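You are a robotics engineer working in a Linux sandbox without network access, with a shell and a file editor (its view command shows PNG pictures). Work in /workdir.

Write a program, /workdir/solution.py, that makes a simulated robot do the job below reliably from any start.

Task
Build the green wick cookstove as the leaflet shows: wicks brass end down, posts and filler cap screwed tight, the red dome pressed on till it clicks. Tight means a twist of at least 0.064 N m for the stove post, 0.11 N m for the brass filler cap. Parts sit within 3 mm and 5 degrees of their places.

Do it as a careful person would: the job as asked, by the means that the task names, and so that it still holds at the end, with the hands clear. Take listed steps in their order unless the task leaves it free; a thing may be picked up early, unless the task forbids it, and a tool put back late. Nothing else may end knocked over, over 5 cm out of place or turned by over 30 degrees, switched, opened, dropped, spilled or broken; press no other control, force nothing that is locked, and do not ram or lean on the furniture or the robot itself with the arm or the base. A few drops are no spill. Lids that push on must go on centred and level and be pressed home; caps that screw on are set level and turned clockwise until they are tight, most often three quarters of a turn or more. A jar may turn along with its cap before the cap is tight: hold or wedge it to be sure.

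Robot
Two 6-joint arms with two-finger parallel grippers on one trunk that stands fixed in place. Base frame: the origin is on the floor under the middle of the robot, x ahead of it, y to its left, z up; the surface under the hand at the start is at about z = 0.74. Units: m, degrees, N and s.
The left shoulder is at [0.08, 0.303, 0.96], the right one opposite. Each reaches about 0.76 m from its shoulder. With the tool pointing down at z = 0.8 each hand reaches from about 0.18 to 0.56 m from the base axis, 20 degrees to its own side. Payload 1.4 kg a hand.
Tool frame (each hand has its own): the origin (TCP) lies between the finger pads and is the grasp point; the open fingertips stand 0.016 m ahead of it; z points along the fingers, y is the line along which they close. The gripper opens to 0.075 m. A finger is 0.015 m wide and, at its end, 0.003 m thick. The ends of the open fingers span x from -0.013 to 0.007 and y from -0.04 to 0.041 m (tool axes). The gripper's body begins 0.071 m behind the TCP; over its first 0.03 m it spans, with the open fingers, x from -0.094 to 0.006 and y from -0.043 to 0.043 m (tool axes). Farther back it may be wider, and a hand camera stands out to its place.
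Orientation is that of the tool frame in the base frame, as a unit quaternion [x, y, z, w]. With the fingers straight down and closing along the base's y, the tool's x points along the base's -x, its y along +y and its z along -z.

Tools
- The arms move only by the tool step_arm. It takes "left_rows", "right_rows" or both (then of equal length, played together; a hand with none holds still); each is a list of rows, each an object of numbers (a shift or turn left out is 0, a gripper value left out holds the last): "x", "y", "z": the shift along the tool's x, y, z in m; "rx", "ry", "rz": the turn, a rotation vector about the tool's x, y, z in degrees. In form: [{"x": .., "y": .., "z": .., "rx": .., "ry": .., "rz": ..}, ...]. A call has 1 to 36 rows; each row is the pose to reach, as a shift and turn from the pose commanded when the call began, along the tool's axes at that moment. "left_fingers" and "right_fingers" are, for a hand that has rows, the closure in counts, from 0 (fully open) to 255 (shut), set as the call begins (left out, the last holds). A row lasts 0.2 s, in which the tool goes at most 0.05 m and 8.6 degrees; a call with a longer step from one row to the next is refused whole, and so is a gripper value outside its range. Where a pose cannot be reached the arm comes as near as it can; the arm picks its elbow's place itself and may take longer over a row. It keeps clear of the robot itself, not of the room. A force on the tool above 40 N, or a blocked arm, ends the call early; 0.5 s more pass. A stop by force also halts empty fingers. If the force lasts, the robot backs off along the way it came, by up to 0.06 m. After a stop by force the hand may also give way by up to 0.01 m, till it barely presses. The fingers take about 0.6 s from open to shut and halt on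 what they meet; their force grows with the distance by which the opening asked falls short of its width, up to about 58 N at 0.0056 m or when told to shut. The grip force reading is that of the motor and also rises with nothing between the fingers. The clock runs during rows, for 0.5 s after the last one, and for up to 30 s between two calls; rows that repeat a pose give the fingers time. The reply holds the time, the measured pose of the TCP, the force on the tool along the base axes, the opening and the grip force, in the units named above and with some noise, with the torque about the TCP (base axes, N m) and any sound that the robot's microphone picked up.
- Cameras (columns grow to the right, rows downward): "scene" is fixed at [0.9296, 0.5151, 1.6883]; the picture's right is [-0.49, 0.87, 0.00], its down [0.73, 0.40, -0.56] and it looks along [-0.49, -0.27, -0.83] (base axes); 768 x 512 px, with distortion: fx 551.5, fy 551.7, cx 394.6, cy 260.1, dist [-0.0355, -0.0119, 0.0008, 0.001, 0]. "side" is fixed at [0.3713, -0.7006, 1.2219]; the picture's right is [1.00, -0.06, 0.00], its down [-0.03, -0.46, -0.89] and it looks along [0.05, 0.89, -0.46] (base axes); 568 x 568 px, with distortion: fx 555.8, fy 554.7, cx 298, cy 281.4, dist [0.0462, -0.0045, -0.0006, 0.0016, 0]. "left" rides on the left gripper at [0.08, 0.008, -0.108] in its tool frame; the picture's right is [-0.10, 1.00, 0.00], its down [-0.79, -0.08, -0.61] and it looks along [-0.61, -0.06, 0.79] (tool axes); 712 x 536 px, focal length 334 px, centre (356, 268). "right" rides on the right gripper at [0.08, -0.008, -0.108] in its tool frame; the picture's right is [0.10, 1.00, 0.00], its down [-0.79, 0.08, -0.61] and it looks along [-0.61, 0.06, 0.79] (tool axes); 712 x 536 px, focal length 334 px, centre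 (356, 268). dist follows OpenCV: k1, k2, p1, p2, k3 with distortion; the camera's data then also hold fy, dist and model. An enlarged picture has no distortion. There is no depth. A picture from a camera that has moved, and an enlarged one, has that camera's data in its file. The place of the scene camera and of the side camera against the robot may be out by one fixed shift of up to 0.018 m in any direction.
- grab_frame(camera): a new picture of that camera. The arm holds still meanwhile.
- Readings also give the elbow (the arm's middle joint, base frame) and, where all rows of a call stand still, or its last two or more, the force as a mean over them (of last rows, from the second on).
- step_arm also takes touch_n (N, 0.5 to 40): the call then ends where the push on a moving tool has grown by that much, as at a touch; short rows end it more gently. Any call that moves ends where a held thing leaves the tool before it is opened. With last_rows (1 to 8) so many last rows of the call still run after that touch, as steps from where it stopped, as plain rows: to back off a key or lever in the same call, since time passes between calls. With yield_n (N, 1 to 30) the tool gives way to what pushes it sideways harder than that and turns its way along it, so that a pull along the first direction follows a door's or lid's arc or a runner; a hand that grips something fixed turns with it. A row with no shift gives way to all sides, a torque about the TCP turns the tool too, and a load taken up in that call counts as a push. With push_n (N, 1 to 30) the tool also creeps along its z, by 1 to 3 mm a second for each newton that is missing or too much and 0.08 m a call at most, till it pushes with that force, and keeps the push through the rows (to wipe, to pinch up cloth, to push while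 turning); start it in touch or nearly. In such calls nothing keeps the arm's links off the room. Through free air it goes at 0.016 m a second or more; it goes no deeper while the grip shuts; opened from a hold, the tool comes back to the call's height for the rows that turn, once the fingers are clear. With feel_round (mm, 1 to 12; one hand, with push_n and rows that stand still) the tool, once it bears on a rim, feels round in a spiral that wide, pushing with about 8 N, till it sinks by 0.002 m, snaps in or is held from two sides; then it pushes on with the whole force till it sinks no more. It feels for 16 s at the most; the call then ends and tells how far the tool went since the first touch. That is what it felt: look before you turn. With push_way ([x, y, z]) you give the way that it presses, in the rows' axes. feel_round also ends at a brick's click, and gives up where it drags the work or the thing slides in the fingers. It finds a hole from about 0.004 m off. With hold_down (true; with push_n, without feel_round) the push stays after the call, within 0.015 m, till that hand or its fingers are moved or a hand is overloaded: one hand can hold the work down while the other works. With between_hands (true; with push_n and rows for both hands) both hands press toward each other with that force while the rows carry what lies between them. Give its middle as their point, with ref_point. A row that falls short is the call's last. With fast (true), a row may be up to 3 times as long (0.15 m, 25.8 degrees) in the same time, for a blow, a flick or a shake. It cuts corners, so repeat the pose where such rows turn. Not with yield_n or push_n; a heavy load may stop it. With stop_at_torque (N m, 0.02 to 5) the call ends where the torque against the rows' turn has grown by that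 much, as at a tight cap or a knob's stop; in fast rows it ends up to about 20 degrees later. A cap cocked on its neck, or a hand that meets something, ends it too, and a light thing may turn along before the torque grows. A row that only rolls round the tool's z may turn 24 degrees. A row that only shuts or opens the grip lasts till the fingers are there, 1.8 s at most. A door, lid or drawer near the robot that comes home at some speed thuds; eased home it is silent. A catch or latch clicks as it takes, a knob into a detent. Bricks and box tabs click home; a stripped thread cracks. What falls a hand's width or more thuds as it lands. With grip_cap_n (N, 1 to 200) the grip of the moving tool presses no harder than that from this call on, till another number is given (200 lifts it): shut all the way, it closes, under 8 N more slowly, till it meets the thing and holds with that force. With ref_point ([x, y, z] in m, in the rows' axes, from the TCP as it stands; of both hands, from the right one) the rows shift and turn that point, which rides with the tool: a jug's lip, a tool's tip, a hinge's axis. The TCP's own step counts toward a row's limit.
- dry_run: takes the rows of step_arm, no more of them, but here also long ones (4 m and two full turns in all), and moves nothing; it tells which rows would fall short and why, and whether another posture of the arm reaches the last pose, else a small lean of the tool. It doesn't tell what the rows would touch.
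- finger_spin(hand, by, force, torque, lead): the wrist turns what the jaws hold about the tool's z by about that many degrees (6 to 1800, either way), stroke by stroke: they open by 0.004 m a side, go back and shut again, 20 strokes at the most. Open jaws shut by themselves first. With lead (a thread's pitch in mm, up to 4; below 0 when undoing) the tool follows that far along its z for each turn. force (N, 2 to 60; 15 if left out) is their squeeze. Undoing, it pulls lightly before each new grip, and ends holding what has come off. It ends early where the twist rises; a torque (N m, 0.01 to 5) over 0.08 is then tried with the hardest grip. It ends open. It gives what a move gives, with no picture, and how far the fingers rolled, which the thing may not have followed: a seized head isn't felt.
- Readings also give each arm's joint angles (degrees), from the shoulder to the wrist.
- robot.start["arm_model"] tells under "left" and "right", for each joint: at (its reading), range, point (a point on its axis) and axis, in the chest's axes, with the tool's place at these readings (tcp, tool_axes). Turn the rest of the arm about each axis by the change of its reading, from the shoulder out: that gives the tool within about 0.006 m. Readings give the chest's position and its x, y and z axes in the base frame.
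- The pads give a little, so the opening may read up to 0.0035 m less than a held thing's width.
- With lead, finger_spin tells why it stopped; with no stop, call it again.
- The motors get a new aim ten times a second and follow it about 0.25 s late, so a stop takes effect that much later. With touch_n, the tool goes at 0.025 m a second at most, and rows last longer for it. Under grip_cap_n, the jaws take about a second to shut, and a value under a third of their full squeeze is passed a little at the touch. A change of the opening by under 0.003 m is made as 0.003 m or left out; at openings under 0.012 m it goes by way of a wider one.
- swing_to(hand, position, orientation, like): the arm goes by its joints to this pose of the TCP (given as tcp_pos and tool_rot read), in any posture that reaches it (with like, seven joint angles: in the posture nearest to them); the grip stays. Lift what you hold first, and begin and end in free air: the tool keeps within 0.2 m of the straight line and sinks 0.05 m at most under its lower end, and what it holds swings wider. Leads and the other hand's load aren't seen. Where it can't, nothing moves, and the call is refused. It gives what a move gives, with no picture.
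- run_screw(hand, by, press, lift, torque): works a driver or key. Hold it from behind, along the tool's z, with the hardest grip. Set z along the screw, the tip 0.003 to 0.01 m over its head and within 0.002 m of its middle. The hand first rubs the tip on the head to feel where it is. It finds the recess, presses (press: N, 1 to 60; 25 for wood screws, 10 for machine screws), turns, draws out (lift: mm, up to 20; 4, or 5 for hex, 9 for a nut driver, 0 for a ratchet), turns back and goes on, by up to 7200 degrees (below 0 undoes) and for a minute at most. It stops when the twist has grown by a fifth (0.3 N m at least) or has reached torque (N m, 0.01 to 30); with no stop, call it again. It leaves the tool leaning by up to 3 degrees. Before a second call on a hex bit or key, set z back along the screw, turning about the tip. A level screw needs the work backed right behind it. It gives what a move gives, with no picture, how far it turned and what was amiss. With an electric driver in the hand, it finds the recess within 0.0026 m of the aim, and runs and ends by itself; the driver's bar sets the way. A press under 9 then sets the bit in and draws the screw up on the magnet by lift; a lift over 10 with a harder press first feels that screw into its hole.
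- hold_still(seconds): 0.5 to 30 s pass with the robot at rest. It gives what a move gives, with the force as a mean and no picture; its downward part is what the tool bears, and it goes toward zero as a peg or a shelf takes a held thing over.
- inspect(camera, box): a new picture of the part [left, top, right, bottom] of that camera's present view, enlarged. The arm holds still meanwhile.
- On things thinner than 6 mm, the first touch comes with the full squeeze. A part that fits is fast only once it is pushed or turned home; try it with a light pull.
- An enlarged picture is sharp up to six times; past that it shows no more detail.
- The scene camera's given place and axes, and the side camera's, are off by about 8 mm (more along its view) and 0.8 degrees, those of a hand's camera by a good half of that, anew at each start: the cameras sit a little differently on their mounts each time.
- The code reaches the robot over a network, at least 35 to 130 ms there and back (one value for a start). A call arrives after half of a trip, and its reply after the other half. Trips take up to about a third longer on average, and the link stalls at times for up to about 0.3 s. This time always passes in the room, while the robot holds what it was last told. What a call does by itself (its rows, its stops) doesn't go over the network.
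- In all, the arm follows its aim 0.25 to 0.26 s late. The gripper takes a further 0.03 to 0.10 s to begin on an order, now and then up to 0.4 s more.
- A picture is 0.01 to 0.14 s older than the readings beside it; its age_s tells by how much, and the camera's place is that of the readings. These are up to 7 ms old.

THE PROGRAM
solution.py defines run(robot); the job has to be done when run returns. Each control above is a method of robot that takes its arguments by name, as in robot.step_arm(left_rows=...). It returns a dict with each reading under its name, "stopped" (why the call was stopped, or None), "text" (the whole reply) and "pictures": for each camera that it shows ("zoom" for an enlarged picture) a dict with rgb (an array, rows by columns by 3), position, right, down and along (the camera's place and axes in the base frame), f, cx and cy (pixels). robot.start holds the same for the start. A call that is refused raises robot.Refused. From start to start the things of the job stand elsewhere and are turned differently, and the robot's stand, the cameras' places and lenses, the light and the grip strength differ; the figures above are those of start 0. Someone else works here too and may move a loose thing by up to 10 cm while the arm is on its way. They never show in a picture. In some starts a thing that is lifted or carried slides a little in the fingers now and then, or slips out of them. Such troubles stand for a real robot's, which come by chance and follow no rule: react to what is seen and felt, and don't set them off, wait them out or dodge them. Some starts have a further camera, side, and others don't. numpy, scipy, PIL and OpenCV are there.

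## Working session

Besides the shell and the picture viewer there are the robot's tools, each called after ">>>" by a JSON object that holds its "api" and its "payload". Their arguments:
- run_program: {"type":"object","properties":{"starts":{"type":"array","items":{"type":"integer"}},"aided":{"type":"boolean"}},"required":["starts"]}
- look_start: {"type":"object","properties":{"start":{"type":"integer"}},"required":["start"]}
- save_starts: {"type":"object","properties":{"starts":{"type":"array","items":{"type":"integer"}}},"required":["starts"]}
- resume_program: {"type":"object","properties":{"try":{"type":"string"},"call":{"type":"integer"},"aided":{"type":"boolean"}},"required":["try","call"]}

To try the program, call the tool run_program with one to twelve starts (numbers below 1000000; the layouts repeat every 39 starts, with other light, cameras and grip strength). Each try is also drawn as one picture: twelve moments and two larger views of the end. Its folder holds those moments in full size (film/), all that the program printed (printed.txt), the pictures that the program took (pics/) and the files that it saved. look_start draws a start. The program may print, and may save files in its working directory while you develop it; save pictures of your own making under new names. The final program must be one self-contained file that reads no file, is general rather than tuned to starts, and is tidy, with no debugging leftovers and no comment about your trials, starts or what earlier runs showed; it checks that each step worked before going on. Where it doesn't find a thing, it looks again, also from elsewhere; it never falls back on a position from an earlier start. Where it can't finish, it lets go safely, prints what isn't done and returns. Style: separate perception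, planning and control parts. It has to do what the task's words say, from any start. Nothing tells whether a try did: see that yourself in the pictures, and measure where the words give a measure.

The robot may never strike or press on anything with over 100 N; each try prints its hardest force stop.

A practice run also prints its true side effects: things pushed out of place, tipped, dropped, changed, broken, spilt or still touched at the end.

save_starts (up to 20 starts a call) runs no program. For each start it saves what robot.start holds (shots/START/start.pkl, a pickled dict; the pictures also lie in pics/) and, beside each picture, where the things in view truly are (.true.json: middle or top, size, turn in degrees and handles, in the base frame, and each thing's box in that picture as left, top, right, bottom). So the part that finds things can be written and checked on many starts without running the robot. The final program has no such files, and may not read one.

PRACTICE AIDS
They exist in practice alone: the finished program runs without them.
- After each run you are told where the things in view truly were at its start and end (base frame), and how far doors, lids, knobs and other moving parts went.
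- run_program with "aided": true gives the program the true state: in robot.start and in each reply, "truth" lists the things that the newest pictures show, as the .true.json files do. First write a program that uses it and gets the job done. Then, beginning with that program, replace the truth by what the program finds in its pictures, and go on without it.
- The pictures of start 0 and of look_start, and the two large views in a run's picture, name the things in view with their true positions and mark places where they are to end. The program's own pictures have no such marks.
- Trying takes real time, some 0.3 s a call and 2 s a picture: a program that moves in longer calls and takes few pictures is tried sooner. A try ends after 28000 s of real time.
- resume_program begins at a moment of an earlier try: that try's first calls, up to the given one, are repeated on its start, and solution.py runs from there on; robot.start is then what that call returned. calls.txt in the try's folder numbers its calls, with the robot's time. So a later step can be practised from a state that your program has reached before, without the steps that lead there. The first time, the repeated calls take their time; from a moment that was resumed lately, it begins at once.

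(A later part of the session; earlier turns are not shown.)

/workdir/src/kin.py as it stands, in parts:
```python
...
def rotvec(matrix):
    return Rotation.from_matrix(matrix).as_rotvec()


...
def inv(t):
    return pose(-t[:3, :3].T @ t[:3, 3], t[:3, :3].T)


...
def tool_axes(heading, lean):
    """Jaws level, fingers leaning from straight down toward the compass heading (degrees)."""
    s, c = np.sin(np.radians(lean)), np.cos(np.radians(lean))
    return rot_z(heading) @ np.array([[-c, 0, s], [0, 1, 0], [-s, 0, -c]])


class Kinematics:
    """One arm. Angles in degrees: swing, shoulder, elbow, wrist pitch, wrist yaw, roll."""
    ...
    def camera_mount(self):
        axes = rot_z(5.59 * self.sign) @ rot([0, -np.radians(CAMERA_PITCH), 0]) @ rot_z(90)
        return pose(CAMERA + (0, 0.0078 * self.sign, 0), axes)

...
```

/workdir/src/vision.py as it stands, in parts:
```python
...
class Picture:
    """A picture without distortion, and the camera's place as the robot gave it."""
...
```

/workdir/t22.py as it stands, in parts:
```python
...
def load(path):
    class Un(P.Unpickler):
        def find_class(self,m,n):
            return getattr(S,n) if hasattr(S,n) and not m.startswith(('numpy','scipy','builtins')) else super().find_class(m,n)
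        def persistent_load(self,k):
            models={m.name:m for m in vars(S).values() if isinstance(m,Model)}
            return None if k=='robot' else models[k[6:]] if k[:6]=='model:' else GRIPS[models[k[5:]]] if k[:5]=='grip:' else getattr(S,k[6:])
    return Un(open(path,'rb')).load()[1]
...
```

```bash
cd /workdir
python - <<'E'
from dv import *
from scipy.spatial.transform import Rotation as Ro
nom=tool_axes(0,0)
for i in range(0,39,3):
    st=pickle.load(open(f'shots/{i}/start.pkl','rb'))
    print(i,*[(np.degrees(rotvec((Picture(st['pictures'][s]).given@inv(Kinematics(s).camera_mount()))[:3,:3]@nom.T)).round(2),st[s+'_tcp_pos']) for s in('left','right')])
E
```

```text
0 (array([ 0.34, -0.1 , -0.23]), [0.2989, 0.3432, 1.0334]) (array([ 0.03, -0.36,  0.3 ]), [0.274, -0.0075, 0.9806])
3 (array([0.61, 0.08, 0.38]), [0.1943, 0.5241, 1.0121]) (array([0.41, 0.07, 0.41]), [0.2726, -0.0158, 0.981])
6 (array([ 0.24, -0.1 , -0.38]), [0.2986, 0.3361, 0.9816]) (array([ 0.32, -0.12,  0.25]), [0.2733, -0.0056, 0.9818])
9 (array([0.3 , 0.39, 0.26]), [0.2595, 0.462, 0.9793]) (array([0.37, 0.01, 0.21]), [0.3021, -0.1424, 0.9808])
12 (array([0.51, 0.22, 0.2 ]), [0.2283, 0.4991, 0.9804]) (array([ 0.42, -0.3 ,  0.19]), [0.2642, -0.0735, 0.9804])
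15 (array([ 0.48, -0.18, -0.27]), [0.3204, 0.3757, 0.9817]) (array([0.08, 0.39, 0.28]), [0.2715, -0.0182, 0.9824])
18 (array([-0.32, -0.04, -0.41]), [0.3109, 0.2429, 1.0175]) (array([-0.4 ,  0.33, -0.37]), [0.2941, -0.404, 0.9803])
21 (array([ 0.38, -0.03,  0.16]), [0.2229, 0.4988, 1.0143]) (array([-0.45,  0.22, -0.3 ]), [0.2885, -0.4161, 0.9782])
24 (array([ 0.48, -0.1 ,  0.15]), [0.2376, 0.4822, 1.0254]) (array([-0.45,  0.28, -0.28]), [0.277, -0.4344, 0.9775])
27 (array([-0.21, -0.21, -0.25]), [0.2746, 0.3739, 0.9803]) (array([ 0.25, -0.27,  0.28]), [0.2735, 0.0168, 0.9811])
30 (array([ 0.17, -0.34, -0.21]), [0.3271, 0.2237, 1.0098]) (array([ 0.13, -0.2 ,  0.22]), [0.2626, -0.0767, 0.9804])
33 (array([ 0.58, -0.02,  0.16]), [0.2317, 0.4912, 1.0105]) (array([ 0.06, -0.25,  0.26]), [0.2645, -0.0708, 0.9806])
36 (array([-0.36, -0.  , -0.25]), [0.2967, 0.1522, 1.0249]) (array([ 0.08, -0.22,  0.2 ]), [0.317, -0.1069, 0.9809])
```

```bash
cd /workdir && ls && wc -l src/*.py && cat src/room.py src/planning.py
```

```text
__pycache__
bak
build.py
dev.txt
dv.py
fit1.py
lg.py
mont.py
pics
prof.py
runs
shapefit.py
shots
show.py
solution.py
src
start0
t1.py
t10.py
t11.py
t12.py
t13.py
t14.py
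t15.py
t16.py
t17.py
t18.py
t19.py
t2.py
t20.py
t21.py
t22.py
t23.py
t24.py
t25.py
t3.py
t4.py
t5.py
t6.py
t7.py
t8.py
t9.py
v
    97 src/arm.py
   122 src/belief.py
    89 src/devrec.py
    36 src/exp0.py
    32 src/exp1.py
    10 src/exp10.py
    11 src/exp11.py
    12 src/exp12.py
    23 src/exp13.py
    48 src/exp14.py
    22 src/exp15.py
    35 src/exp16.py
    59 src/exp2.py
    39 src/exp3.py
    31 src/exp3a.py
    20 src/exp4.py
    23 src/exp5.py
    31 src/exp6.py
    32 src/exp7.py
    32 src/exp8.py
    17 src/exp9.py
    25 src/exp_base.py
    94 src/eyes.py
   112 src/finding.py
    92 src/fitter.py
   124 src/kin.py
    92 src/old_survey.py
   106 src/parts.py
    91 src/planning.py
   159 src/room.py
   180 src/shapes.py
   183 src/vision.py
    98 src/work.py
  2177 total
from finding import *
import itertools


def balls_along(corners, radius, gap):
    """Balls (x, y, z, radius) along a chain of corners, all in mm."""
    corners = np.array(corners, float)
    points = [np.linspace(a, b, int(np.linalg.norm(b - a) / gap) + 2) for a, b in zip(corners, corners[1:])]
    return np.c_[np.concatenate(points), np.full(sum(map(len, points)), radius)] * MM


@lru_cache(maxsize=None)
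def finger_balls(width):
    """Balls that outline the fingers, in the tool's axes, for an opening in whole mm."""
    chains = [([(7, 0, -13), (7, 0, 16), (-5, 0, 16), (-15, 0, 6), (-28, 0, -13)], 3), ([(7, 6.5, -13), (7, 2, 16), (-5, 2, 16), (-28, 4, -13)], 3),
              ([(7, 0, -13), (7, 0, -66)], 7), ([(7, 6.5, -13), (7, 16, -35), (7, 34, -66)], 7),
              ([(-28, 2, -13), (-36, 2, -25), (-80, 5, -66)], 7), ([(-10, 6, -13), (-20, 13, -35), (-45, 28, -66)], 7)]
    one = np.concatenate([balls_along(corners, 0, gap) for corners, gap in chains]) + [0, width * MM / 2, 0, 0]
    return np.r_[one, one * [1, -1, 1, 1]]


def body_balls():
    """Balls that outline the gripper's rail, motor and camera, in the tool's axes."""
    chains = [balls_along([(-2, -62, z), (-2, 62, z), (-86, 45, z), (-86, -45, z), (-2, -62, z)], 9, 12) for z in (-74, -93)]
    chains += [balls_along([(-44, 0, -95), (-44, 0, -170)], 34, 20), balls_along([(-10, 0, -128), (80, 0, -128)], 12, 14)]
    return np.concatenate(chains + [balls_along([(90, -8, -121), (90, 8, -121)], 24, 20)])


BODY_BALLS = body_balls()


def carry_balls(t, balls):
    return np.c_[apply(t, balls[:, :3]), balls[:, 3]]


@lru_cache(maxsize=None)
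def skin(model):
    """Balls that outline a thing, in its own axes."""
    rings = []
    for x, y, half_x, half_y, _, radius, low, high, turn in model.bulks:
        count = 4 * int(radius / 0.0064 + 1)
        around = np.array([polar(1, a) for a in (np.arange(count) + 0.5) * 360 / count])
        outline = (around * radius + np.sign(around) * (half_x, half_y)) @ rot([0, 0, turn])[:2, :2].T + (x, y)
        rings += [np.c_[outline, np.full(len(outline), z), np.zeros(len(outline))] for z in np.linspace(low, high, int((high - low) / 0.02) + 2)]
    return np.concatenate(rings)


def arm_balls(kin, t, width):
    """Balls that outline the hand, the wrist and the forearm when the tool is at t."""
    elbow, pitch, yaw = kin.frames(kin.inverse(t)[0])[0][2:5]
    links = np.r_[np.linspace(elbow, pitch, 7), np.linspace(pitch, yaw, 3)]
    return np.r_[carry_balls(t, np.r_[finger_balls(int(np.ceil(width / MM))), BODY_BALLS]), np.c_[links, np.full(len(links), 0.045)]]


def bulks_at(model, t):
    """The room that a thing takes when it stands upright at pose t."""
    bulks = model.bulks.copy()
    bulks[:, :2] = apply(t, np.c_[bulks[:, :2], np.zeros(len(bulks))])[:, :2]
    bulks[:, 6:8] += t[2, 3]
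    bulks[:, 8] += np.radians(bearing(t[:3, 0]))
    return bulks


class Room:
    """The table and whatever stands on it."""
    FAR = 0.05

    def __init__(self, many):
        self.bulks = np.concatenate([np.zeros((0, 9))] + list(many))
        self.extent = np.hypot(self.bulks[:, 2], self.bulks[:, 3]) + self.bulks[:, 5]

    def plus(self, *many):
        return Room([self.bulks, *many])

    def clearance(self, balls, table=True):
        low, high = (balls[:, :3] - balls[:, 3:]).min(axis=0) - self.FAR, (balls[:, :3] + balls[:, 3:]).max(axis=0) + self.FAR
        near = np.all((self.bulks[:, :2] + self.extent[:, None] > low[:2]) & (self.bulks[:, :2] - self.extent[:, None] < high[:2]), axis=1)
        least = min(self.FAR, low[2] + self.FAR - TABLE) if table else self.FAR
        bulks = self.bulks[near & (self.bulks[:, 7] > low[2])]
        balls = balls[balls[:, 2] - balls[:, 3] < bulks[:, 7].max(initial=0) + self.FAR]
        if len(balls) == 0:
            return least
        x, y, half_x, half_y, bore, radius, floor, top, turn = bulks.T[:, :, None]
        dx, dy, c, s = balls[:, 0] - x, balls[:, 1] - y, np.cos(turn), np.sin(turn)
        out = np.hypot(np.maximum(np.abs(c * dx + s * dy) - half_x, 0), np.maximum(np.abs(c * dy - s * dx) - half_y, 0))
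        side, over = np.maximum(out - radius, bore - out), np.maximum(floor - balls[:, 2], balls[:, 2] - top)
        distance = np.hypot(np.maximum(side, 0), np.maximum(over, 0)) + np.minimum(np.maximum(side, over), 0)
        return min(least, (distance - balls[:, 3]).min())


class Mover:
    """An arm as the planner sees it: its opening and the balls of what it carries, in the tool's axes."""

    def __init__(self, kin, error, width, load=None):
        self.kin, self.error, self.width, self.load = kin, error, width, load

    def stretch(self, t, margin=3.0):
        """How much more the arm could stretch at this pose (m); below 0 where it cannot take the pose."""
        q, slack = self.kin.inverse(t)
        q, camera = q - self.error, apply(t, CAMERA)
        inside = np.all(q > self.kin.LOW + margin) and np.all(q < self.kin.HIGH - margin) and abs(q[0]) < 100 and q[2] < 150
        clear_of_trunk = np.linalg.norm((camera - self.kin.base)[:2]) > 0.1 + margin / 100 and camera[0] > 0.09 + margin / 50
        return slack if inside and clear_of_trunk else -1.0

    def clearance(self, room, t):
        least = room.clearance(arm_balls(self.kin, t, self.width))
        return least if self.load is None else min(least, room.clearance(carry_balls(t, self.load)))

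    def passes(self, room, poses, gap, slack=0.001):
        return all(self.stretch(t) > slack for t in poses) and all(self.clearance(room, t) > gap for t in poses)

    def sweep(self, a, b):
        """Poses from a to b that swing round the shoulder."""
        spoke_a, spoke_b = a[:3, 3] - self.kin.base, b[:3, 3] - self.kin.base
        about = lambda degrees: pose(self.kin.base) @ pose(axes=rot_z(degrees)) @ pose(-self.kin.base)
        swing = wrap(bearing(spoke_b) - bearing(spoke_a))
        back = about(-swing) @ b
        count = int(max(np.linalg.norm(spoke_b - spoke_a) / 0.02, np.degrees(np.linalg.norm(offset(a, back)[3:])) / 5)) + 1
        return [about(swing * share) @ blend(a, back, share) for share in np.arange(1, count + 1) / count]

    def drawn_in(self, t, height, pull):
        """The pose lifted to that height and drawn toward the shoulder, at least by pull and as far as reach demands."""
        inward = unit((self.kin.base - t[:3, 3]) * [1, 1, 0])
        poses = [pose(inward * d) @ raised(t, max(0.0, height - t[2, 3])) for d in pull + np.arange(0, 0.2, 0.01)]
        t = next((p for p in poses if self.kin.inverse(p)[1] > 0.008), poses[0])
        bent = max(0.0, self.kin.inverse(t)[0][3] - 78) * (self.load is None)
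        return t @ pose(axes=rot([0, -np.radians(bent), 0]))

    def column(self, t, height):
        """The highest pose within reach straight above t, up to that height."""
        rises = itertools.takewhile(lambda h: self.stretch(raised(t, h)) > 0.004, np.arange(0.005, height - t[2, 3], 0.005))
        return raised(t, max(rises, default=0.0))

    def route(self, room, start, goal):
        """Poses that lead from start to goal clear of everything, or None."""
        ends = [(t[:3, 3], self.clearance(room, t)) for t in (start, goal)]
        if ends[1][1] <= 0:
            return None
        for gap, pull in itertools.product((0.015, 0.006), (0.0, 0.06, 0.14)):
            needed = lambda t: min(gap, *(least - 0.001 + 0.1 * np.linalg.norm(t[:3, 3] - at) for at, least in ends))
            for height in min(start[2, 3], goal[2, 3]) + np.arange(0, 0.32, 0.03):
                stops = [start, self.column(start, height), self.drawn_in(start, height, pull),
                         self.drawn_in(goal, height, pull), self.column(goal, height), goal]
                poses = [t for a, b in zip(stops, stops[1:]) if not np.allclose(a, b) for t in self.sweep(a, b)] or [goal]
                if all(self.stretch(t, 0) > 0 for t in poses) and all(self.clearance(room, t) >= needed(t) for t in poses):
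                    return poses
        return None

    def vantages(self, room, point, distance, lean=25, veer=0):
        """Tool poses whose camera shows the point in front of the fingers, those nearest to the wish first."""
        toward = bearing(point - self.kin.base)
        wishes = itertools.product(distance * np.array([1, 1.2, 1.45, 1.8, 2.3]), range(-5, 66, 10), range(-90, 91, 15), (20, 12, 28))
        cost = lambda w: abs(np.log(w[0] / distance)) * 3 + abs(w[1] - lean) / 25 + abs(w[2] - veer) / 35 + abs(w[3] - 20) / 12
        for far, leaning, veering, early in sorted(wishes, key=cost):
            axes = tool_axes(toward + veering, leaning)
            ray = tool_axes(toward + veering, leaning + CAMERA_PITCH - early)[:, 2]
            t = pose(point - far * ray - axes @ CAMERA, axes)
            if self.passes(room, [t], 0.025, 0.006):
                yield t
from room import *


class Grip:
    """How a part is taken (mm, N). Each spot is a point of the part that comes to lie at the pad's point, and the fingers'
    heading there. The part comes in at the height rise over its seat, meets the seat's mouth at the height depth, and looks
    the same after any of the turns."""

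    def __init__(self, spots, thickness, opening, force, depth, rise, pad=(0, 0, 0), turns=range(0, 360, 10)):
        self.spots, self.force, self.turns, self.pad = spots, force, turns, np.array(pad) * MM
        self.thickness, self.opening, self.depth, self.rise = np.array([thickness, opening, depth, rise]) * MM

    def holds(self, lean):
        """The tool's poses in the part's axes."""
        return [pose(np.array(point) * MM - axes @ self.pad, axes) for *point, heading in self.spots for axes in [tool_axes(heading, lean)]]


TIP = (1.5, 0, 10)
GRIPS = {DOME: Grip([(0, 0, 11.5, 0)], 21, 34, 58, 8, 25, TIP),
         CAP: Grip([(0, 0, 11.5, 0)], 28.2, 40, 25, 9, 28, TIP),
         WICK: Grip([(0, 0, 62, 0)], 7.8, 20, 15, 46, 66, (0, 0, 6)),
         INNER: Grip([(0, 0, 57, 0)], 57.4, 70, 20, 30, 48, (0, 0, 6)),
         SPREADER: Grip([(0, 0, 21.5, 0)], 13.8, 28, 25, 8, 26, TIP),
         OUTER: Grip([(0, side * 46, 70, 0) for side in (1, -1)], 1.5, 14, 40, 30, 98, (0, 0, 6)),
         POST: Grip([(0, 0, height, 0) for height in (100, 125)], 14, 28, 40, 10.7, 30),
         SHIELD: Grip([(0, side * 59.2, 85, 0) for side in (1, -1)], 1.5, 14, 40, 6, 128, (0, 0, 6)),
         RING: Grip([(*polar(54, FINS[0]), 15, FINS[0] + way) for way in (0, 180)], 4.6, 22, 58, 14, 32, TIP, (0, 120, 240))}


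def turned(t, degrees):
    """The pose turned about its own upright axis."""
    return t @ pose(axes=rot_z(degrees))


class Reach:
    """Judges where one arm can hold things, among what stands in the room. Costs are infinite for what cannot be done."""
    BEST_LEAN = 17

    def __init__(self, kin, error, room):
        self.kin, self.error, self.room = kin, error, room

    def strain(self, t, rise):
        """The cost of the arm's posture at t and that much above it."""
        mover = Mover(self.kin, self.error, 0)
        slack = min(mover.stretch(t), mover.stretch(raised(t, rise)))
        if slack < 0.003:
            return np.inf
        q = self.kin.inverse(t)[0]
        return (0.012 / slack) ** 2 / 4 + (q[5] / 55) ** 2 + (q[4] / 40) ** 2

    def crowding(self, t, rise, opening):
        """The cost of what stands near the hand at t and on its way up from there."""
        mover = Mover(self.kin, self.error, opening)
        if mover.clearance(self.room, t) < 0.5 * MM:
            return np.inf
        least = min(mover.clearance(self.room, raised(t, h)) for h in np.arange(0.005, rise + 0.02, 0.02))
        return np.inf if least < 1.5 * MM else (4 * MM / least) ** 2

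    def best(self, poses, rise, opening):
        """The least cost among the poses, and that pose."""
        best = np.inf, None
        for strain, t in sorted(((self.strain(t, rise), t) for t in poses), key=lambda option: option[0]):
            if strain >= best[0]:
                break
            best = min(best, (strain + self.crowding(t, rise, opening), t), key=lambda option: option[0])
        return best

    def at(self, part, hold, grip, rise):
        """The least cost of having that hold on a part at that pose, and the tool's pose."""
        return self.best([turned(part, turn) @ hold for turn in grip.turns], rise, grip.opening)

    def carry(self, grip, stations):
        """The cheapest hold that serves at all stations (a part's pose and the rise from it): the cost and the tool's poses."""
        best = np.inf, None
        for lean in sorted(range(0, 56, 4), key=lambda lean: abs(lean - self.BEST_LEAN)):
            for hold in grip.holds(lean):
                cost, poses = ((lean - self.BEST_LEAN) / 18) ** 2, []
                for part, rise in stations:
                    more, t = self.at(part, hold, grip, rise) if cost < best[0] else (np.inf, None)
                    cost, poses = cost + more, poses + [t]
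                best = min(best, (cost, poses), key=lambda option: option[0])
        return best

    def stroke(self, part, hold, opening, most=120):
        """The widest turn about a standing part's axis that the hold allows: the turns at its start and at its clockwise end."""
        turns = np.arange(-180, 180, 5) + wrap(bearing(part[:3, 3] - self.kin.base) + 90 - bearing((part @ hold)[:3, 1]))
        free = [self.strain(t, 0.005) < 5 and self.crowding(t, 0, opening) < 2 for turn in turns for t in [turned(part, turn) @ hold]]
        runs = [list(run) for ok, run in itertools.groupby(range(len(turns)), free.__getitem__) if ok]
        run = turns[max(runs, key=len)] if runs else turns[36:37]
        spare = max(0, run[-1] - run[0] - most) / 2
        return run[-1] - spare, run[0] + spare
```

```bash
cd /workdir && cat src/arm.py src/eyes.py src/work.py src/fitter.py
```

```text
from planning import *


class Arm:
    """Moves one arm. Poses are where the tool truly is, as far as that is known, unless they are called commands."""
    OPEN = 0.075
    STIFFNESS = np.array([300.0, 240.0, 200.0, 35.0, 14.0, 9.0])

    def __init__(self, robot, side, belief):
        self.robot, self.side, self.belief, self.kin = robot, side, belief, Kinematics(side)
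        self.mount = self.kin.camera_mount()
        self.command = Picture(robot.start['pictures'][side]).given @ inv(self.mount)
        self.tool = belief.enrol(Tool(self.kin, self.kin.inverse(self.command)[0]), np.diag(np.r_[Tool.LASTING, Tool.PASSING] ** 2))
        self.camera = belief.enrol(Frame(self.mount, self.tool), spread(4.5, 0.4))
        self.load = self.watching = None
        self.take(robot.start)

    def take(self, reply):
        value = lambda name: reply[f'{self.side}_{name}']
        self.reads(pose(value('tcp_pos'), self.kin.forward(self.kin.from_readings(value('joint angles')))[:3, :3]))
        self.width, self.force, self.torque = value('grip_width'), np.array(value('wrist_force')), np.array(value('ft_torque'))
        self.stopped, self.text = reply.get('stopped'), reply.get('text', '')

    def reads(self, t):
        self.read = t
        self.belief.moved(self.tool, self.kin.inverse(t)[0])

    @property
    def pose(self):
        return self.tool.pose

    def mover(self, width=None, load=None):
        return Mover(self.kin, self.tool.lasting, self.width if width is None else width, load)

    def as_read(self, t):
        """The pose that the readings give when the tool truly is at t."""
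        return self.kin.forward(self.kin.inverse(t)[0] - self.tool.error)

    def play(self, commands, opening=None, **options):
        """One call that takes the tool through these commands. Tells whether it ran to its end."""
        steps = [offset(self.command, t) * [1, 1, 1, *np.degrees([1, 1, 1])] for t in commands]
        options[f'{self.side}_rows'] = [dict(zip(('x', 'y', 'z', 'rx', 'ry', 'rz'), map(float, step))) for step in steps]
        if opening is not None:
            options[f'{self.side}_fingers'] = int(round(255 * (1 - min(opening, self.OPEN) / self.OPEN)))
        self.take(self.robot.step_arm(**options))
        whole = not self.stopped and 'out of reach' not in self.text
        self.command = commands[-1] if whole and 'push_n' not in options else self.read
        return whole

    def follow(self, commands, pace=0.04, swing=7.0, rest=0, opening=None, **options):
        """Goes along the commands in rows of at most that many metres and degrees."""
        stops = [self.command] + list(commands)
        steps = [offset(a, b) for a, b in zip(stops, stops[1:])]
        marks = np.cumsum([0] + [max(np.linalg.norm(s[:3]) / pace, np.degrees(np.linalg.norm(s[3:])) / swing, 1e-6) for s in steps])
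        count = int(np.ceil(marks[-1]))
        places = np.interp(marks[-1] * np.arange(1, count + 1) / count, marks, np.arange(len(stops)))
        rows = [blend(stops[k], stops[k + 1], place - k) for place in places for k in [min(int(place), len(steps) - 1)]] + stops[-1:] * rest
        return all(self.play(rows[k:k + 36], opening, **options) for k in range(0, len(rows), 36))

    def go(self, *targets, **options):
        return self.follow([self.as_read(t) for t in targets], **options)

    def shift(self, a, b):
        """The command that moves the joints as they differ between poses a and b."""
        q = [self.kin.inverse(t)[0] for t in (self.command, a, b)]
        return self.kin.forward(q[0] + q[2] - q[1])

    def creep(self, aim, target, pace=0.004, **options):
        """Goes on from the last aim to the target and makes up most of what it fell short by."""
        return self.follow([self.shift(blend(aim, self.pose, 0.65), target)], pace, **options)

    def settle(self, target, point=(0, 0, 0), within=0.5 * MM, tries=8):
        """Works the tool against the joints' friction till that point of it is where the target has it."""
        for _ in range(tries):
            miss = apply(target, point) - apply(self.pose, point)
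            if np.hypot(*miss[:2]) < within and abs(miss[2]) < 2 * within:
                return True
            self.play([blend(self.command, self.shift(self.pose, target), 0.8)])
        return False

    def loaded(self, t, point, force):
        """The command under which the tool, held at t, puts that force on a point in the base frame."""
        q = self.kin.inverse(t)[0]
        points, axes, _ = self.kin.frames(q)
        return self.kin.forward(q - self.tool.error + np.degrees(np.cross(axes, point - points) @ force / self.STIFFNESS))

    def grip(self, opening, force=200.0, rest=3):
        self.play([self.command] * rest, opening, grip_cap_n=force)

    def picture(self, box=None):
        """The hand camera's picture, or that part of it enlarged."""
        if box is None:
            picture = Picture(self.robot.grab_frame(camera=self.side)['pictures'][self.side])
        else:
            picture = Picture(self.robot.inspect(camera=self.side, box=[int(v) for v in box])['pictures']['zoom'])
        self.reads(picture.given @ inv(self.mount))
        return picture
from arm import *

ROAM = (np.array([0.15, -0.6]), np.array([0.92, 0.88]))
STANDING = spread([6, 6, 0.5], [0.1, 0.1, 3])
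GOOD_FIT = 0.5


def fit_floor(t, model):
    """The error that stays in any fit: a little every way, and more along the line of sight."""
    ray = inv(t)[:3, 3]
    return spread(0.05, 0.04) + block_diag(np.outer(ray, ray) * (0.06 * MM / max(model.radius, model.height / 2)) ** 2, np.zeros((3, 3)))


class Eyes:
    """Takes pictures with the hand cameras, finds things in them and keeps the belief up to date."""

    def __init__(self, robot, belief, arms):
        self.robot, self.belief, self.arms, self.things = robot, belief, arms, []
        self.lenses = {arm: Picture(robot.start['pictures'][arm.side]) for arm in arms}

    def add(self, model, local, covariance, parent=None):
        thing = self.belief.enrol(Thing(model, local, parent), covariance)
        self.things.append(thing)
        return thing

    def view(self, arm, points=None):
        """A picture from the hand camera, enlarged round those points if they are given."""
        box, lens = None, self.lenses[arm]
        if points is not None:
            pixels = np.clip(lens.pixels(apply(inv(arm.camera.pose), points)), 0, lens.size)
            low, high = pixels.min(axis=0) - 10, pixels.max(axis=0) + 10
            half = lens.size / 2 * max(1 / 5, *((high - low) / lens.size))
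            if half[0] < 0.4 * lens.size[0]:
                middle = np.clip((low + high) / 2, half, lens.size - half)
                box = np.r_[middle - half, middle + half]
        picture = arm.picture(box)
        back = inv(arm.camera.pose)
        return View(picture, arm.camera.pose, [(hand_solids(round(a.width / MM)), back @ a.pose) for a in self.arms
                                               if a is arm or apply(back @ a.pose, (0, 0, -0.05))[2] > 0.12], arm.camera)

    def screens(self, view, model, t, apart=()):
        """The bodies that may hide a thing at pose t, in the camera's axes."""
        back = inv(view.camera)
        spot = lambda m, p: (apply(back @ p, m.middle), np.hypot(m.radius, m.height / 2))
        middle, size = spot(model, t)

        def in_line(other):
            at, reach = spot(other.model, other.pose)
            share = np.clip(at @ middle / (middle @ middle), 0, 1)
            return np.linalg.norm(at - share * middle) < reach + share * size

        return view.screens + [(o.model.solids, back @ o.pose) for o in self.things if o not in apart and in_line(o)]

    def fit(self, view, thing):
        t, covariance = self.belief.relative(thing, view.frame)
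        return match(view.picture, thing.model.solids, t, covariance + spread(0.3, 0.1), self.screens(view, thing.model, thing.pose, [thing]))

    def observe(self, view, thing):
        """Measures the thing in a picture just taken. Tells whether it was where it should be."""
        fit = self.fit(view, thing)
        debug('observe', thing, view, fit)
        if fit.score > GOOD_FIT:
            self.belief.sight(view.frame, thing, fit, fit_floor(fit.pose, thing.model))
        return fit.score > GOOD_FIT

    def observe_fingers(self, view, arm):
        """Measures where the camera sits on the hand from the outline of the wide open fingers."""
        t, covariance = self.belief.relative(arm.tool, arm.camera)
        fit = match(view.picture, finger_outlines(arm.OPEN), t, covariance + spread(0.5, 0.2))
        debug('fingers', None, view, fit)
        if fit.score > 0.7:
            self.belief.sight(arm.camera, arm.tool, fit, spread(0.4, 0.5))
        return fit.score > 0.7

    def appraise(self, view, model, t, covariance, apart=()):
        """The score and the base frame pose of the best fit near t, with the thing's turn worked out."""
        others = self.screens(view, model, t, apart)
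        fit = match(view.picture, model.body + stock_solids(model), inv(view.camera) @ t, covariance, others)
        if model.details and fit.score > 0.3:
            turns = best_turns(view.picture, model.details, fit.pose, range(0, 360 if model is TANK else 120, 3), others + [(model.body, fit.pose)])
            fit = max((match(view.picture, model.solids, fit.pose @ pose(axes=rot_z(turn)), spread(2, [0.5, 0.5, 2]), others) for turn in turns[:2]),
                      key=lambda f: f.score)
        return fit.score * min(1.0, fit.count / 14), view.camera @ fit.pose

    def search(self, views, model, low=ROAM[0], high=ROAM[1], apart=(), covariance=spread([5, 5, 3], [0.5, 0.5, 3])):
        """Where on the table the pictures show such a thing, or None. Places that other things take are passed over."""
        taken = Room(bulks_at(o.model, o.pose) for o in self.things if o not in apart)
        core = skin(model) * [0.7, 0.7, 1, 1]
        offers = sorted(((likeness, t, view) for view in views for likeness, t in propose(view, MARKS[model], low, high)
                         if likeness > 0.15 and taken.clearance(carry_balls(t, core), table=False) > 0), key=lambda offer: -offer[0])
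        rated = [(score * likeness ** 0.5, score, t) for likeness, start, view in offers[:5] for score, t in [self.appraise(view, model, start, covariance, apart)]]
        debug('search', model, offers[:5], rated)
        merit, score, t = max(rated, key=lambda r: r[0], default=(0, 0, None))
        return pose([t[0, 3], t[1, 3], TABLE], rot_z(bearing(t[:3, 0]))) if score > GOOD_FIT and merit > 0.3 else None
from eyes import *


class Trouble(Exception):
    """A step cannot be done as things stand."""


class Cell:
    """The robot at its table: moves the arms clear of all that is known, and looks for things."""
    LOOSE = (SHIELD, RING, WICK_BLOCK, POST_BLOCK, OUTER, INNER, SPREADER, DOME, CAP)

    def __init__(self, robot):
        self.robot, self.belief = robot, Belief()
        self.arms = [Arm(robot, side, self.belief) for side in ('left', 'right')]
        self.eyes = Eyes(robot, self.belief, self.arms)
        self.named, self.surveyed = {}, False

    def partner(self, arm):
        return self.arms[arm is self.arms[0]]

    def room(self, apart=(), arm=None):
        """All that stands on the table but those things, and for an arm the other arm."""
        many = [bulks_at(o.model, o.pose) for o in self.eyes.things if o not in apart and not any(o is a.load for a in self.arms)]
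        if not self.surveyed:
            many.append([bulk(0, 0, 1e3 * TABLE + 170, (550, 150), half=(350, 800))])
        if arm is not None:
            other = self.partner(arm)
            balls = arm_balls(other.kin, other.pose, other.width)[::6] / MM
            many.append([bulk(r + 30, z - r - 30, 2e3, (x, y)) for x, y, z, r in balls])
        return Room(many)

    def mover(self, arm, width=None):
        return arm.mover(width, None if arm.load is None else carry_balls(arm.load.local, skin(arm.load.model)))

    def travel(self, arm, goal, opening=None, insist=True):
        """Takes the hand to the goal, if need be after parking the other arm. Tells whether it got there."""
        mover = self.mover(arm, max(arm.width, opening or 0))
        poses = mover.route(self.room(arm=arm), arm.pose, goal)
        if poses is None and insist and self.park(self.partner(arm)):
            poses = mover.route(self.room(arm=arm), arm.pose, goal)
        debug('travel', arm, goal, poses, self)
        arm.watching = None
        return poses is not None and arm.go(*poses, opening=opening, rest=1)

    def park(self, arm):
        side = arm.kin.sign
        return self.travel(arm, pose([0.27, 0.56 * side, 1.06], tool_axes(45 * side, 30)), insist=False)

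    def face(self, arm, point, distance, **wish):
        """Takes the hand to where its camera shows the point."""
        places = self.mover(arm).vantages(self.room(arm=arm), point, distance, **wish)
        return any(self.travel(arm, t, insist=False) for t in itertools.islice(places, 6))

    def overview(self, arm, stands):
        """Pictures of the table from high up, each with the joint angles it was taken at."""
        shots = []
        for x, y, z, heading, lean in stands:
            if self.travel(arm, pose([x, y * arm.kin.sign, z], tool_axes(heading * arm.kin.sign, lean))):
                shots.append((self.eyes.view(arm), arm, arm.tool.q))
        return shots

    def learn_arm(self, arm, tank):
        """Looks at the tank from several sides, which tells the errors of the arm's joints."""
        seen, fingers = 0, False
        for distance, lean, veer in ((0.26, 20, 0), (0.22, 15, 60), (0.30, 45, 15), (0.22, 15, -60), (0.34, 5, 0), (0.26, 35, -30), (0.26, 35, 30)):
            if seen < 4 and self.face(arm, apply(tank.pose, TANK.middle), distance, lean=lean, veer=veer):
                view = self.eyes.view(arm)
                fingers = fingers or self.eyes.observe_fingers(view, arm)
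                if seen == 0 and arm is self.arms[0]:
                    score, t = self.eyes.appraise(view, TANK, tank.pose, spread(20, 2.5), [tank])
                    tank.correct(np.radians([0, 0, 0, 0, 0, wrap(bearing(t[:3, 0]) - bearing(tank.pose[:3, 0]))]))
                seen += self.eyes.observe(view, tank)
        if seen < 3:
            raise Trouble('the tank does not show clearly')

    def survey(self):
        """Finds the tank, learns both arms on it and then finds all the parts."""
        left, right = self.arms
        shots = self.overview(right, [(0.32, 0.14, 1.02, -10, 7), (0.38, 0.22, 1.08, -10, 26)])
        self.park(right)
        shots += self.overview(left, [(0.32, 0.48, 1.02, 10, 7), (0.40, 0.42, 1.08, 5, 26), (0.34, 0.16, 1.02, -10, 9)])
        place = self.eyes.search([view for view, _, _ in shots], TANK, covariance=spread(15, 2.5))
        if place is None:
            raise Trouble('the tank is not to be seen')
        tank = self.named[TANK] = self.eyes.add(TANK, place, spread([25, 25, 0.5], [0.1, 0.1, 5]))
        self.learn_arm(left, tank)
        self.park(left)
        self.learn_arm(right, tank)
        for view, arm, q in shots:
            view.camera = arm.kin.forward(q + arm.tool.lasting) @ arm.camera.local
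        for model in self.LOOSE:
            place = self.eyes.search([view for view, _, _ in shots], model)
            if place is not None:
                thing = self.named[model] = self.eyes.add(model, place, STANDING)
                part, holes = STOCK.get(model, (None, ()))
                for at in holes:
                    self.named.setdefault(part, []).append(self.eyes.add(part, pose(np.r_[at, HOLE_FLOOR] * MM), spread([0.4, 0.4, 0.2], [0.6, 0.6, 0.1]), thing))
        self.surveyed = True
from work import *

HELD = spread([1.0, 1.5, 1.0], [1.5, 2.5, 1.5])


class Fitter:
    """Picks parts up and brings them to their seats."""

    def __init__(self, cell):
        self.cell, self.eyes, self.belief = cell, cell.eyes, cell.belief
        self.tank = cell.named[TANK]

    def reach(self, arm, apart):
        return Reach(arm.kin, arm.tool.lasting, self.cell.room(apart))

    def look(self, arm, things, points=None):
        view = self.eyes.view(arm, points)
        return [self.eyes.observe(view, thing) for thing in things]

    def pick(self, part, seat):
        grip = GRIPS[part.model]
        rise = 0.03 + (0.027 if part.parent else 0)
        stations = [(part.pose, rise), (self.tank.pose @ seat, grip.rise)]
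        (cost, poses), arm = min(((self.reach(arm, [part]).carry(grip, stations), arm) for arm in self.cell.arms), key=lambda o: o[0][0])
        debug('plan', part.model.name, arm.side, round(cost, 2), [(round(np.degrees(np.arccos(-t[2, 2]))), round(bearing(t[:3, 1]) - 90)) for t in poses])
        hold = inv(part.pose) @ poses[0]
        above = part.model.height - hold[2, 3] + 0.016
        things = [part] if part.parent is None else [part.parent, part]
        if not self.cell.travel(arm, raised(part.pose @ hold, above + 0.03), opening=max(grip.opening, 0.05)):
            raise Trouble('no way')
        self.look(arm, things, carry_balls(things[0].pose, skin(things[0].model))[:, :3])
        arm.go(raised(part.pose @ hold, above + 0.003), pace=0.02)
        self.look(arm, [part], carry_balls(part.pose, skin(part.model))[:, :3])
        target = pose(part.pose[:3, 3], rot_z(bearing(part.pose[:3, 0]))) @ hold
        arm.go(raised(target, above), opening=grip.opening, rest=2)
        arm.go(target, pace=0.008)
        arm.settle(target, within=0.7 * MM)
        debug('arm', 'at grip', arm, target)
        arm.grip(0, grip.force, 6)
        debug('arm', 'gripped', arm, target)
        self.belief.attach(part, arm.tool)
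        about = carry(inv(part.local))
        self.belief.loosen(part, about @ HELD @ about.T)
        arm.load = part
        arm.follow([arm.shift(arm.pose, raised(arm.pose, rise))], pace=0.008)
        self.look(arm, [part], carry_balls(part.pose, skin(part.model))[:, :3])
        debug('held', offset(inv(hold), part.local) * U)
        return arm

    def over(self, arm, seat, turn, height):
        """The tool's pose that has its load that high over the seat."""
        return raised(turned(self.tank.pose @ seat, turn) @ inv(arm.load.local), height)

    def line_up(self, arm, seat, marks=()):
        part, partner = arm.load, self.cell.partner(arm)
        grip = GRIPS[part.model]
        place = self.tank.pose @ seat
        cost, t = self.reach(arm, [part]).at(place, inv(part.local), grip, grip.rise)
        turn = bearing((inv(place) @ t @ part.local)[:3, 0])
        if not self.cell.travel(arm, self.over(arm, seat, turn, grip.rise)):
            raise Trouble('no way')
        mouth = place[:3, 3] + grip.depth * UP
        if partner.watching is None or np.linalg.norm(partner.watching - mouth) > 0.08:
            partner.watching = mouth if self.cell.face(partner, mouth + 0.02 * UP, 0.32, lean=35) else None
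        things = [self.tank, *marks, part]
        outline = lambda thing: carry_balls(thing.pose, skin(thing.model))[:, :3]
        for eye in (arm, partner):
            self.look(eye, things, np.r_[outline(part), outline(self.tank)])
        debug('doubt', np.sqrt(np.diag(self.belief.relative(part, self.tank)[1])) * U)
        target = self.over(arm, seat, turn, grip.depth + 0.004)
        arm.go(target, pace=0.006)
        arm.settle(target, part.local[:3, 3])
        for eye in (arm, partner):
            self.look(eye, things, np.r_[outline(part), mouth + 0.03 * np.r_[np.eye(3), -np.eye(3)]])
        debug('doubt', np.sqrt(np.diag(self.belief.relative(part, self.tank)[1])) * U)
        arm.settle(self.over(arm, seat, turn, grip.depth + 0.003), part.local[:3, 3])
        return turn

    def miss(self, part, seat):
        return offset(turned(self.tank.pose @ seat, bearing((inv(self.tank.pose @ seat) @ part.pose)[:3, 0])), part.pose)

    def let_go(self, arm, seat):
        part = arm.load
        grip = GRIPS[part.model]
        arm.follow([arm.as_read(arm.pose)])
        self.belief.reset(part, turned(seat, bearing((inv(self.tank.pose @ seat) @ part.pose)[:3, 0])), self.tank, spread([1, 1, 3], [1.5, 1.5, 1]))
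        arm.load = None
        arm.grip(grip.opening, rest=3)
        arm.go(raised(arm.pose, part.model.height - (inv(part.pose) @ arm.pose)[2, 3] + 0.03), pace=0.012)
        for eye in (arm, self.cell.partner(arm)):
            self.look(eye, [self.tank, part], np.r_[carry_balls(part.pose, skin(part.model))[:, :3], part.pose[:3, 3] + 0.04 * np.r_[np.eye(3), -np.eye(3)]])
        debug('seated', part.model.name, self.miss(part, seat) * U)
```

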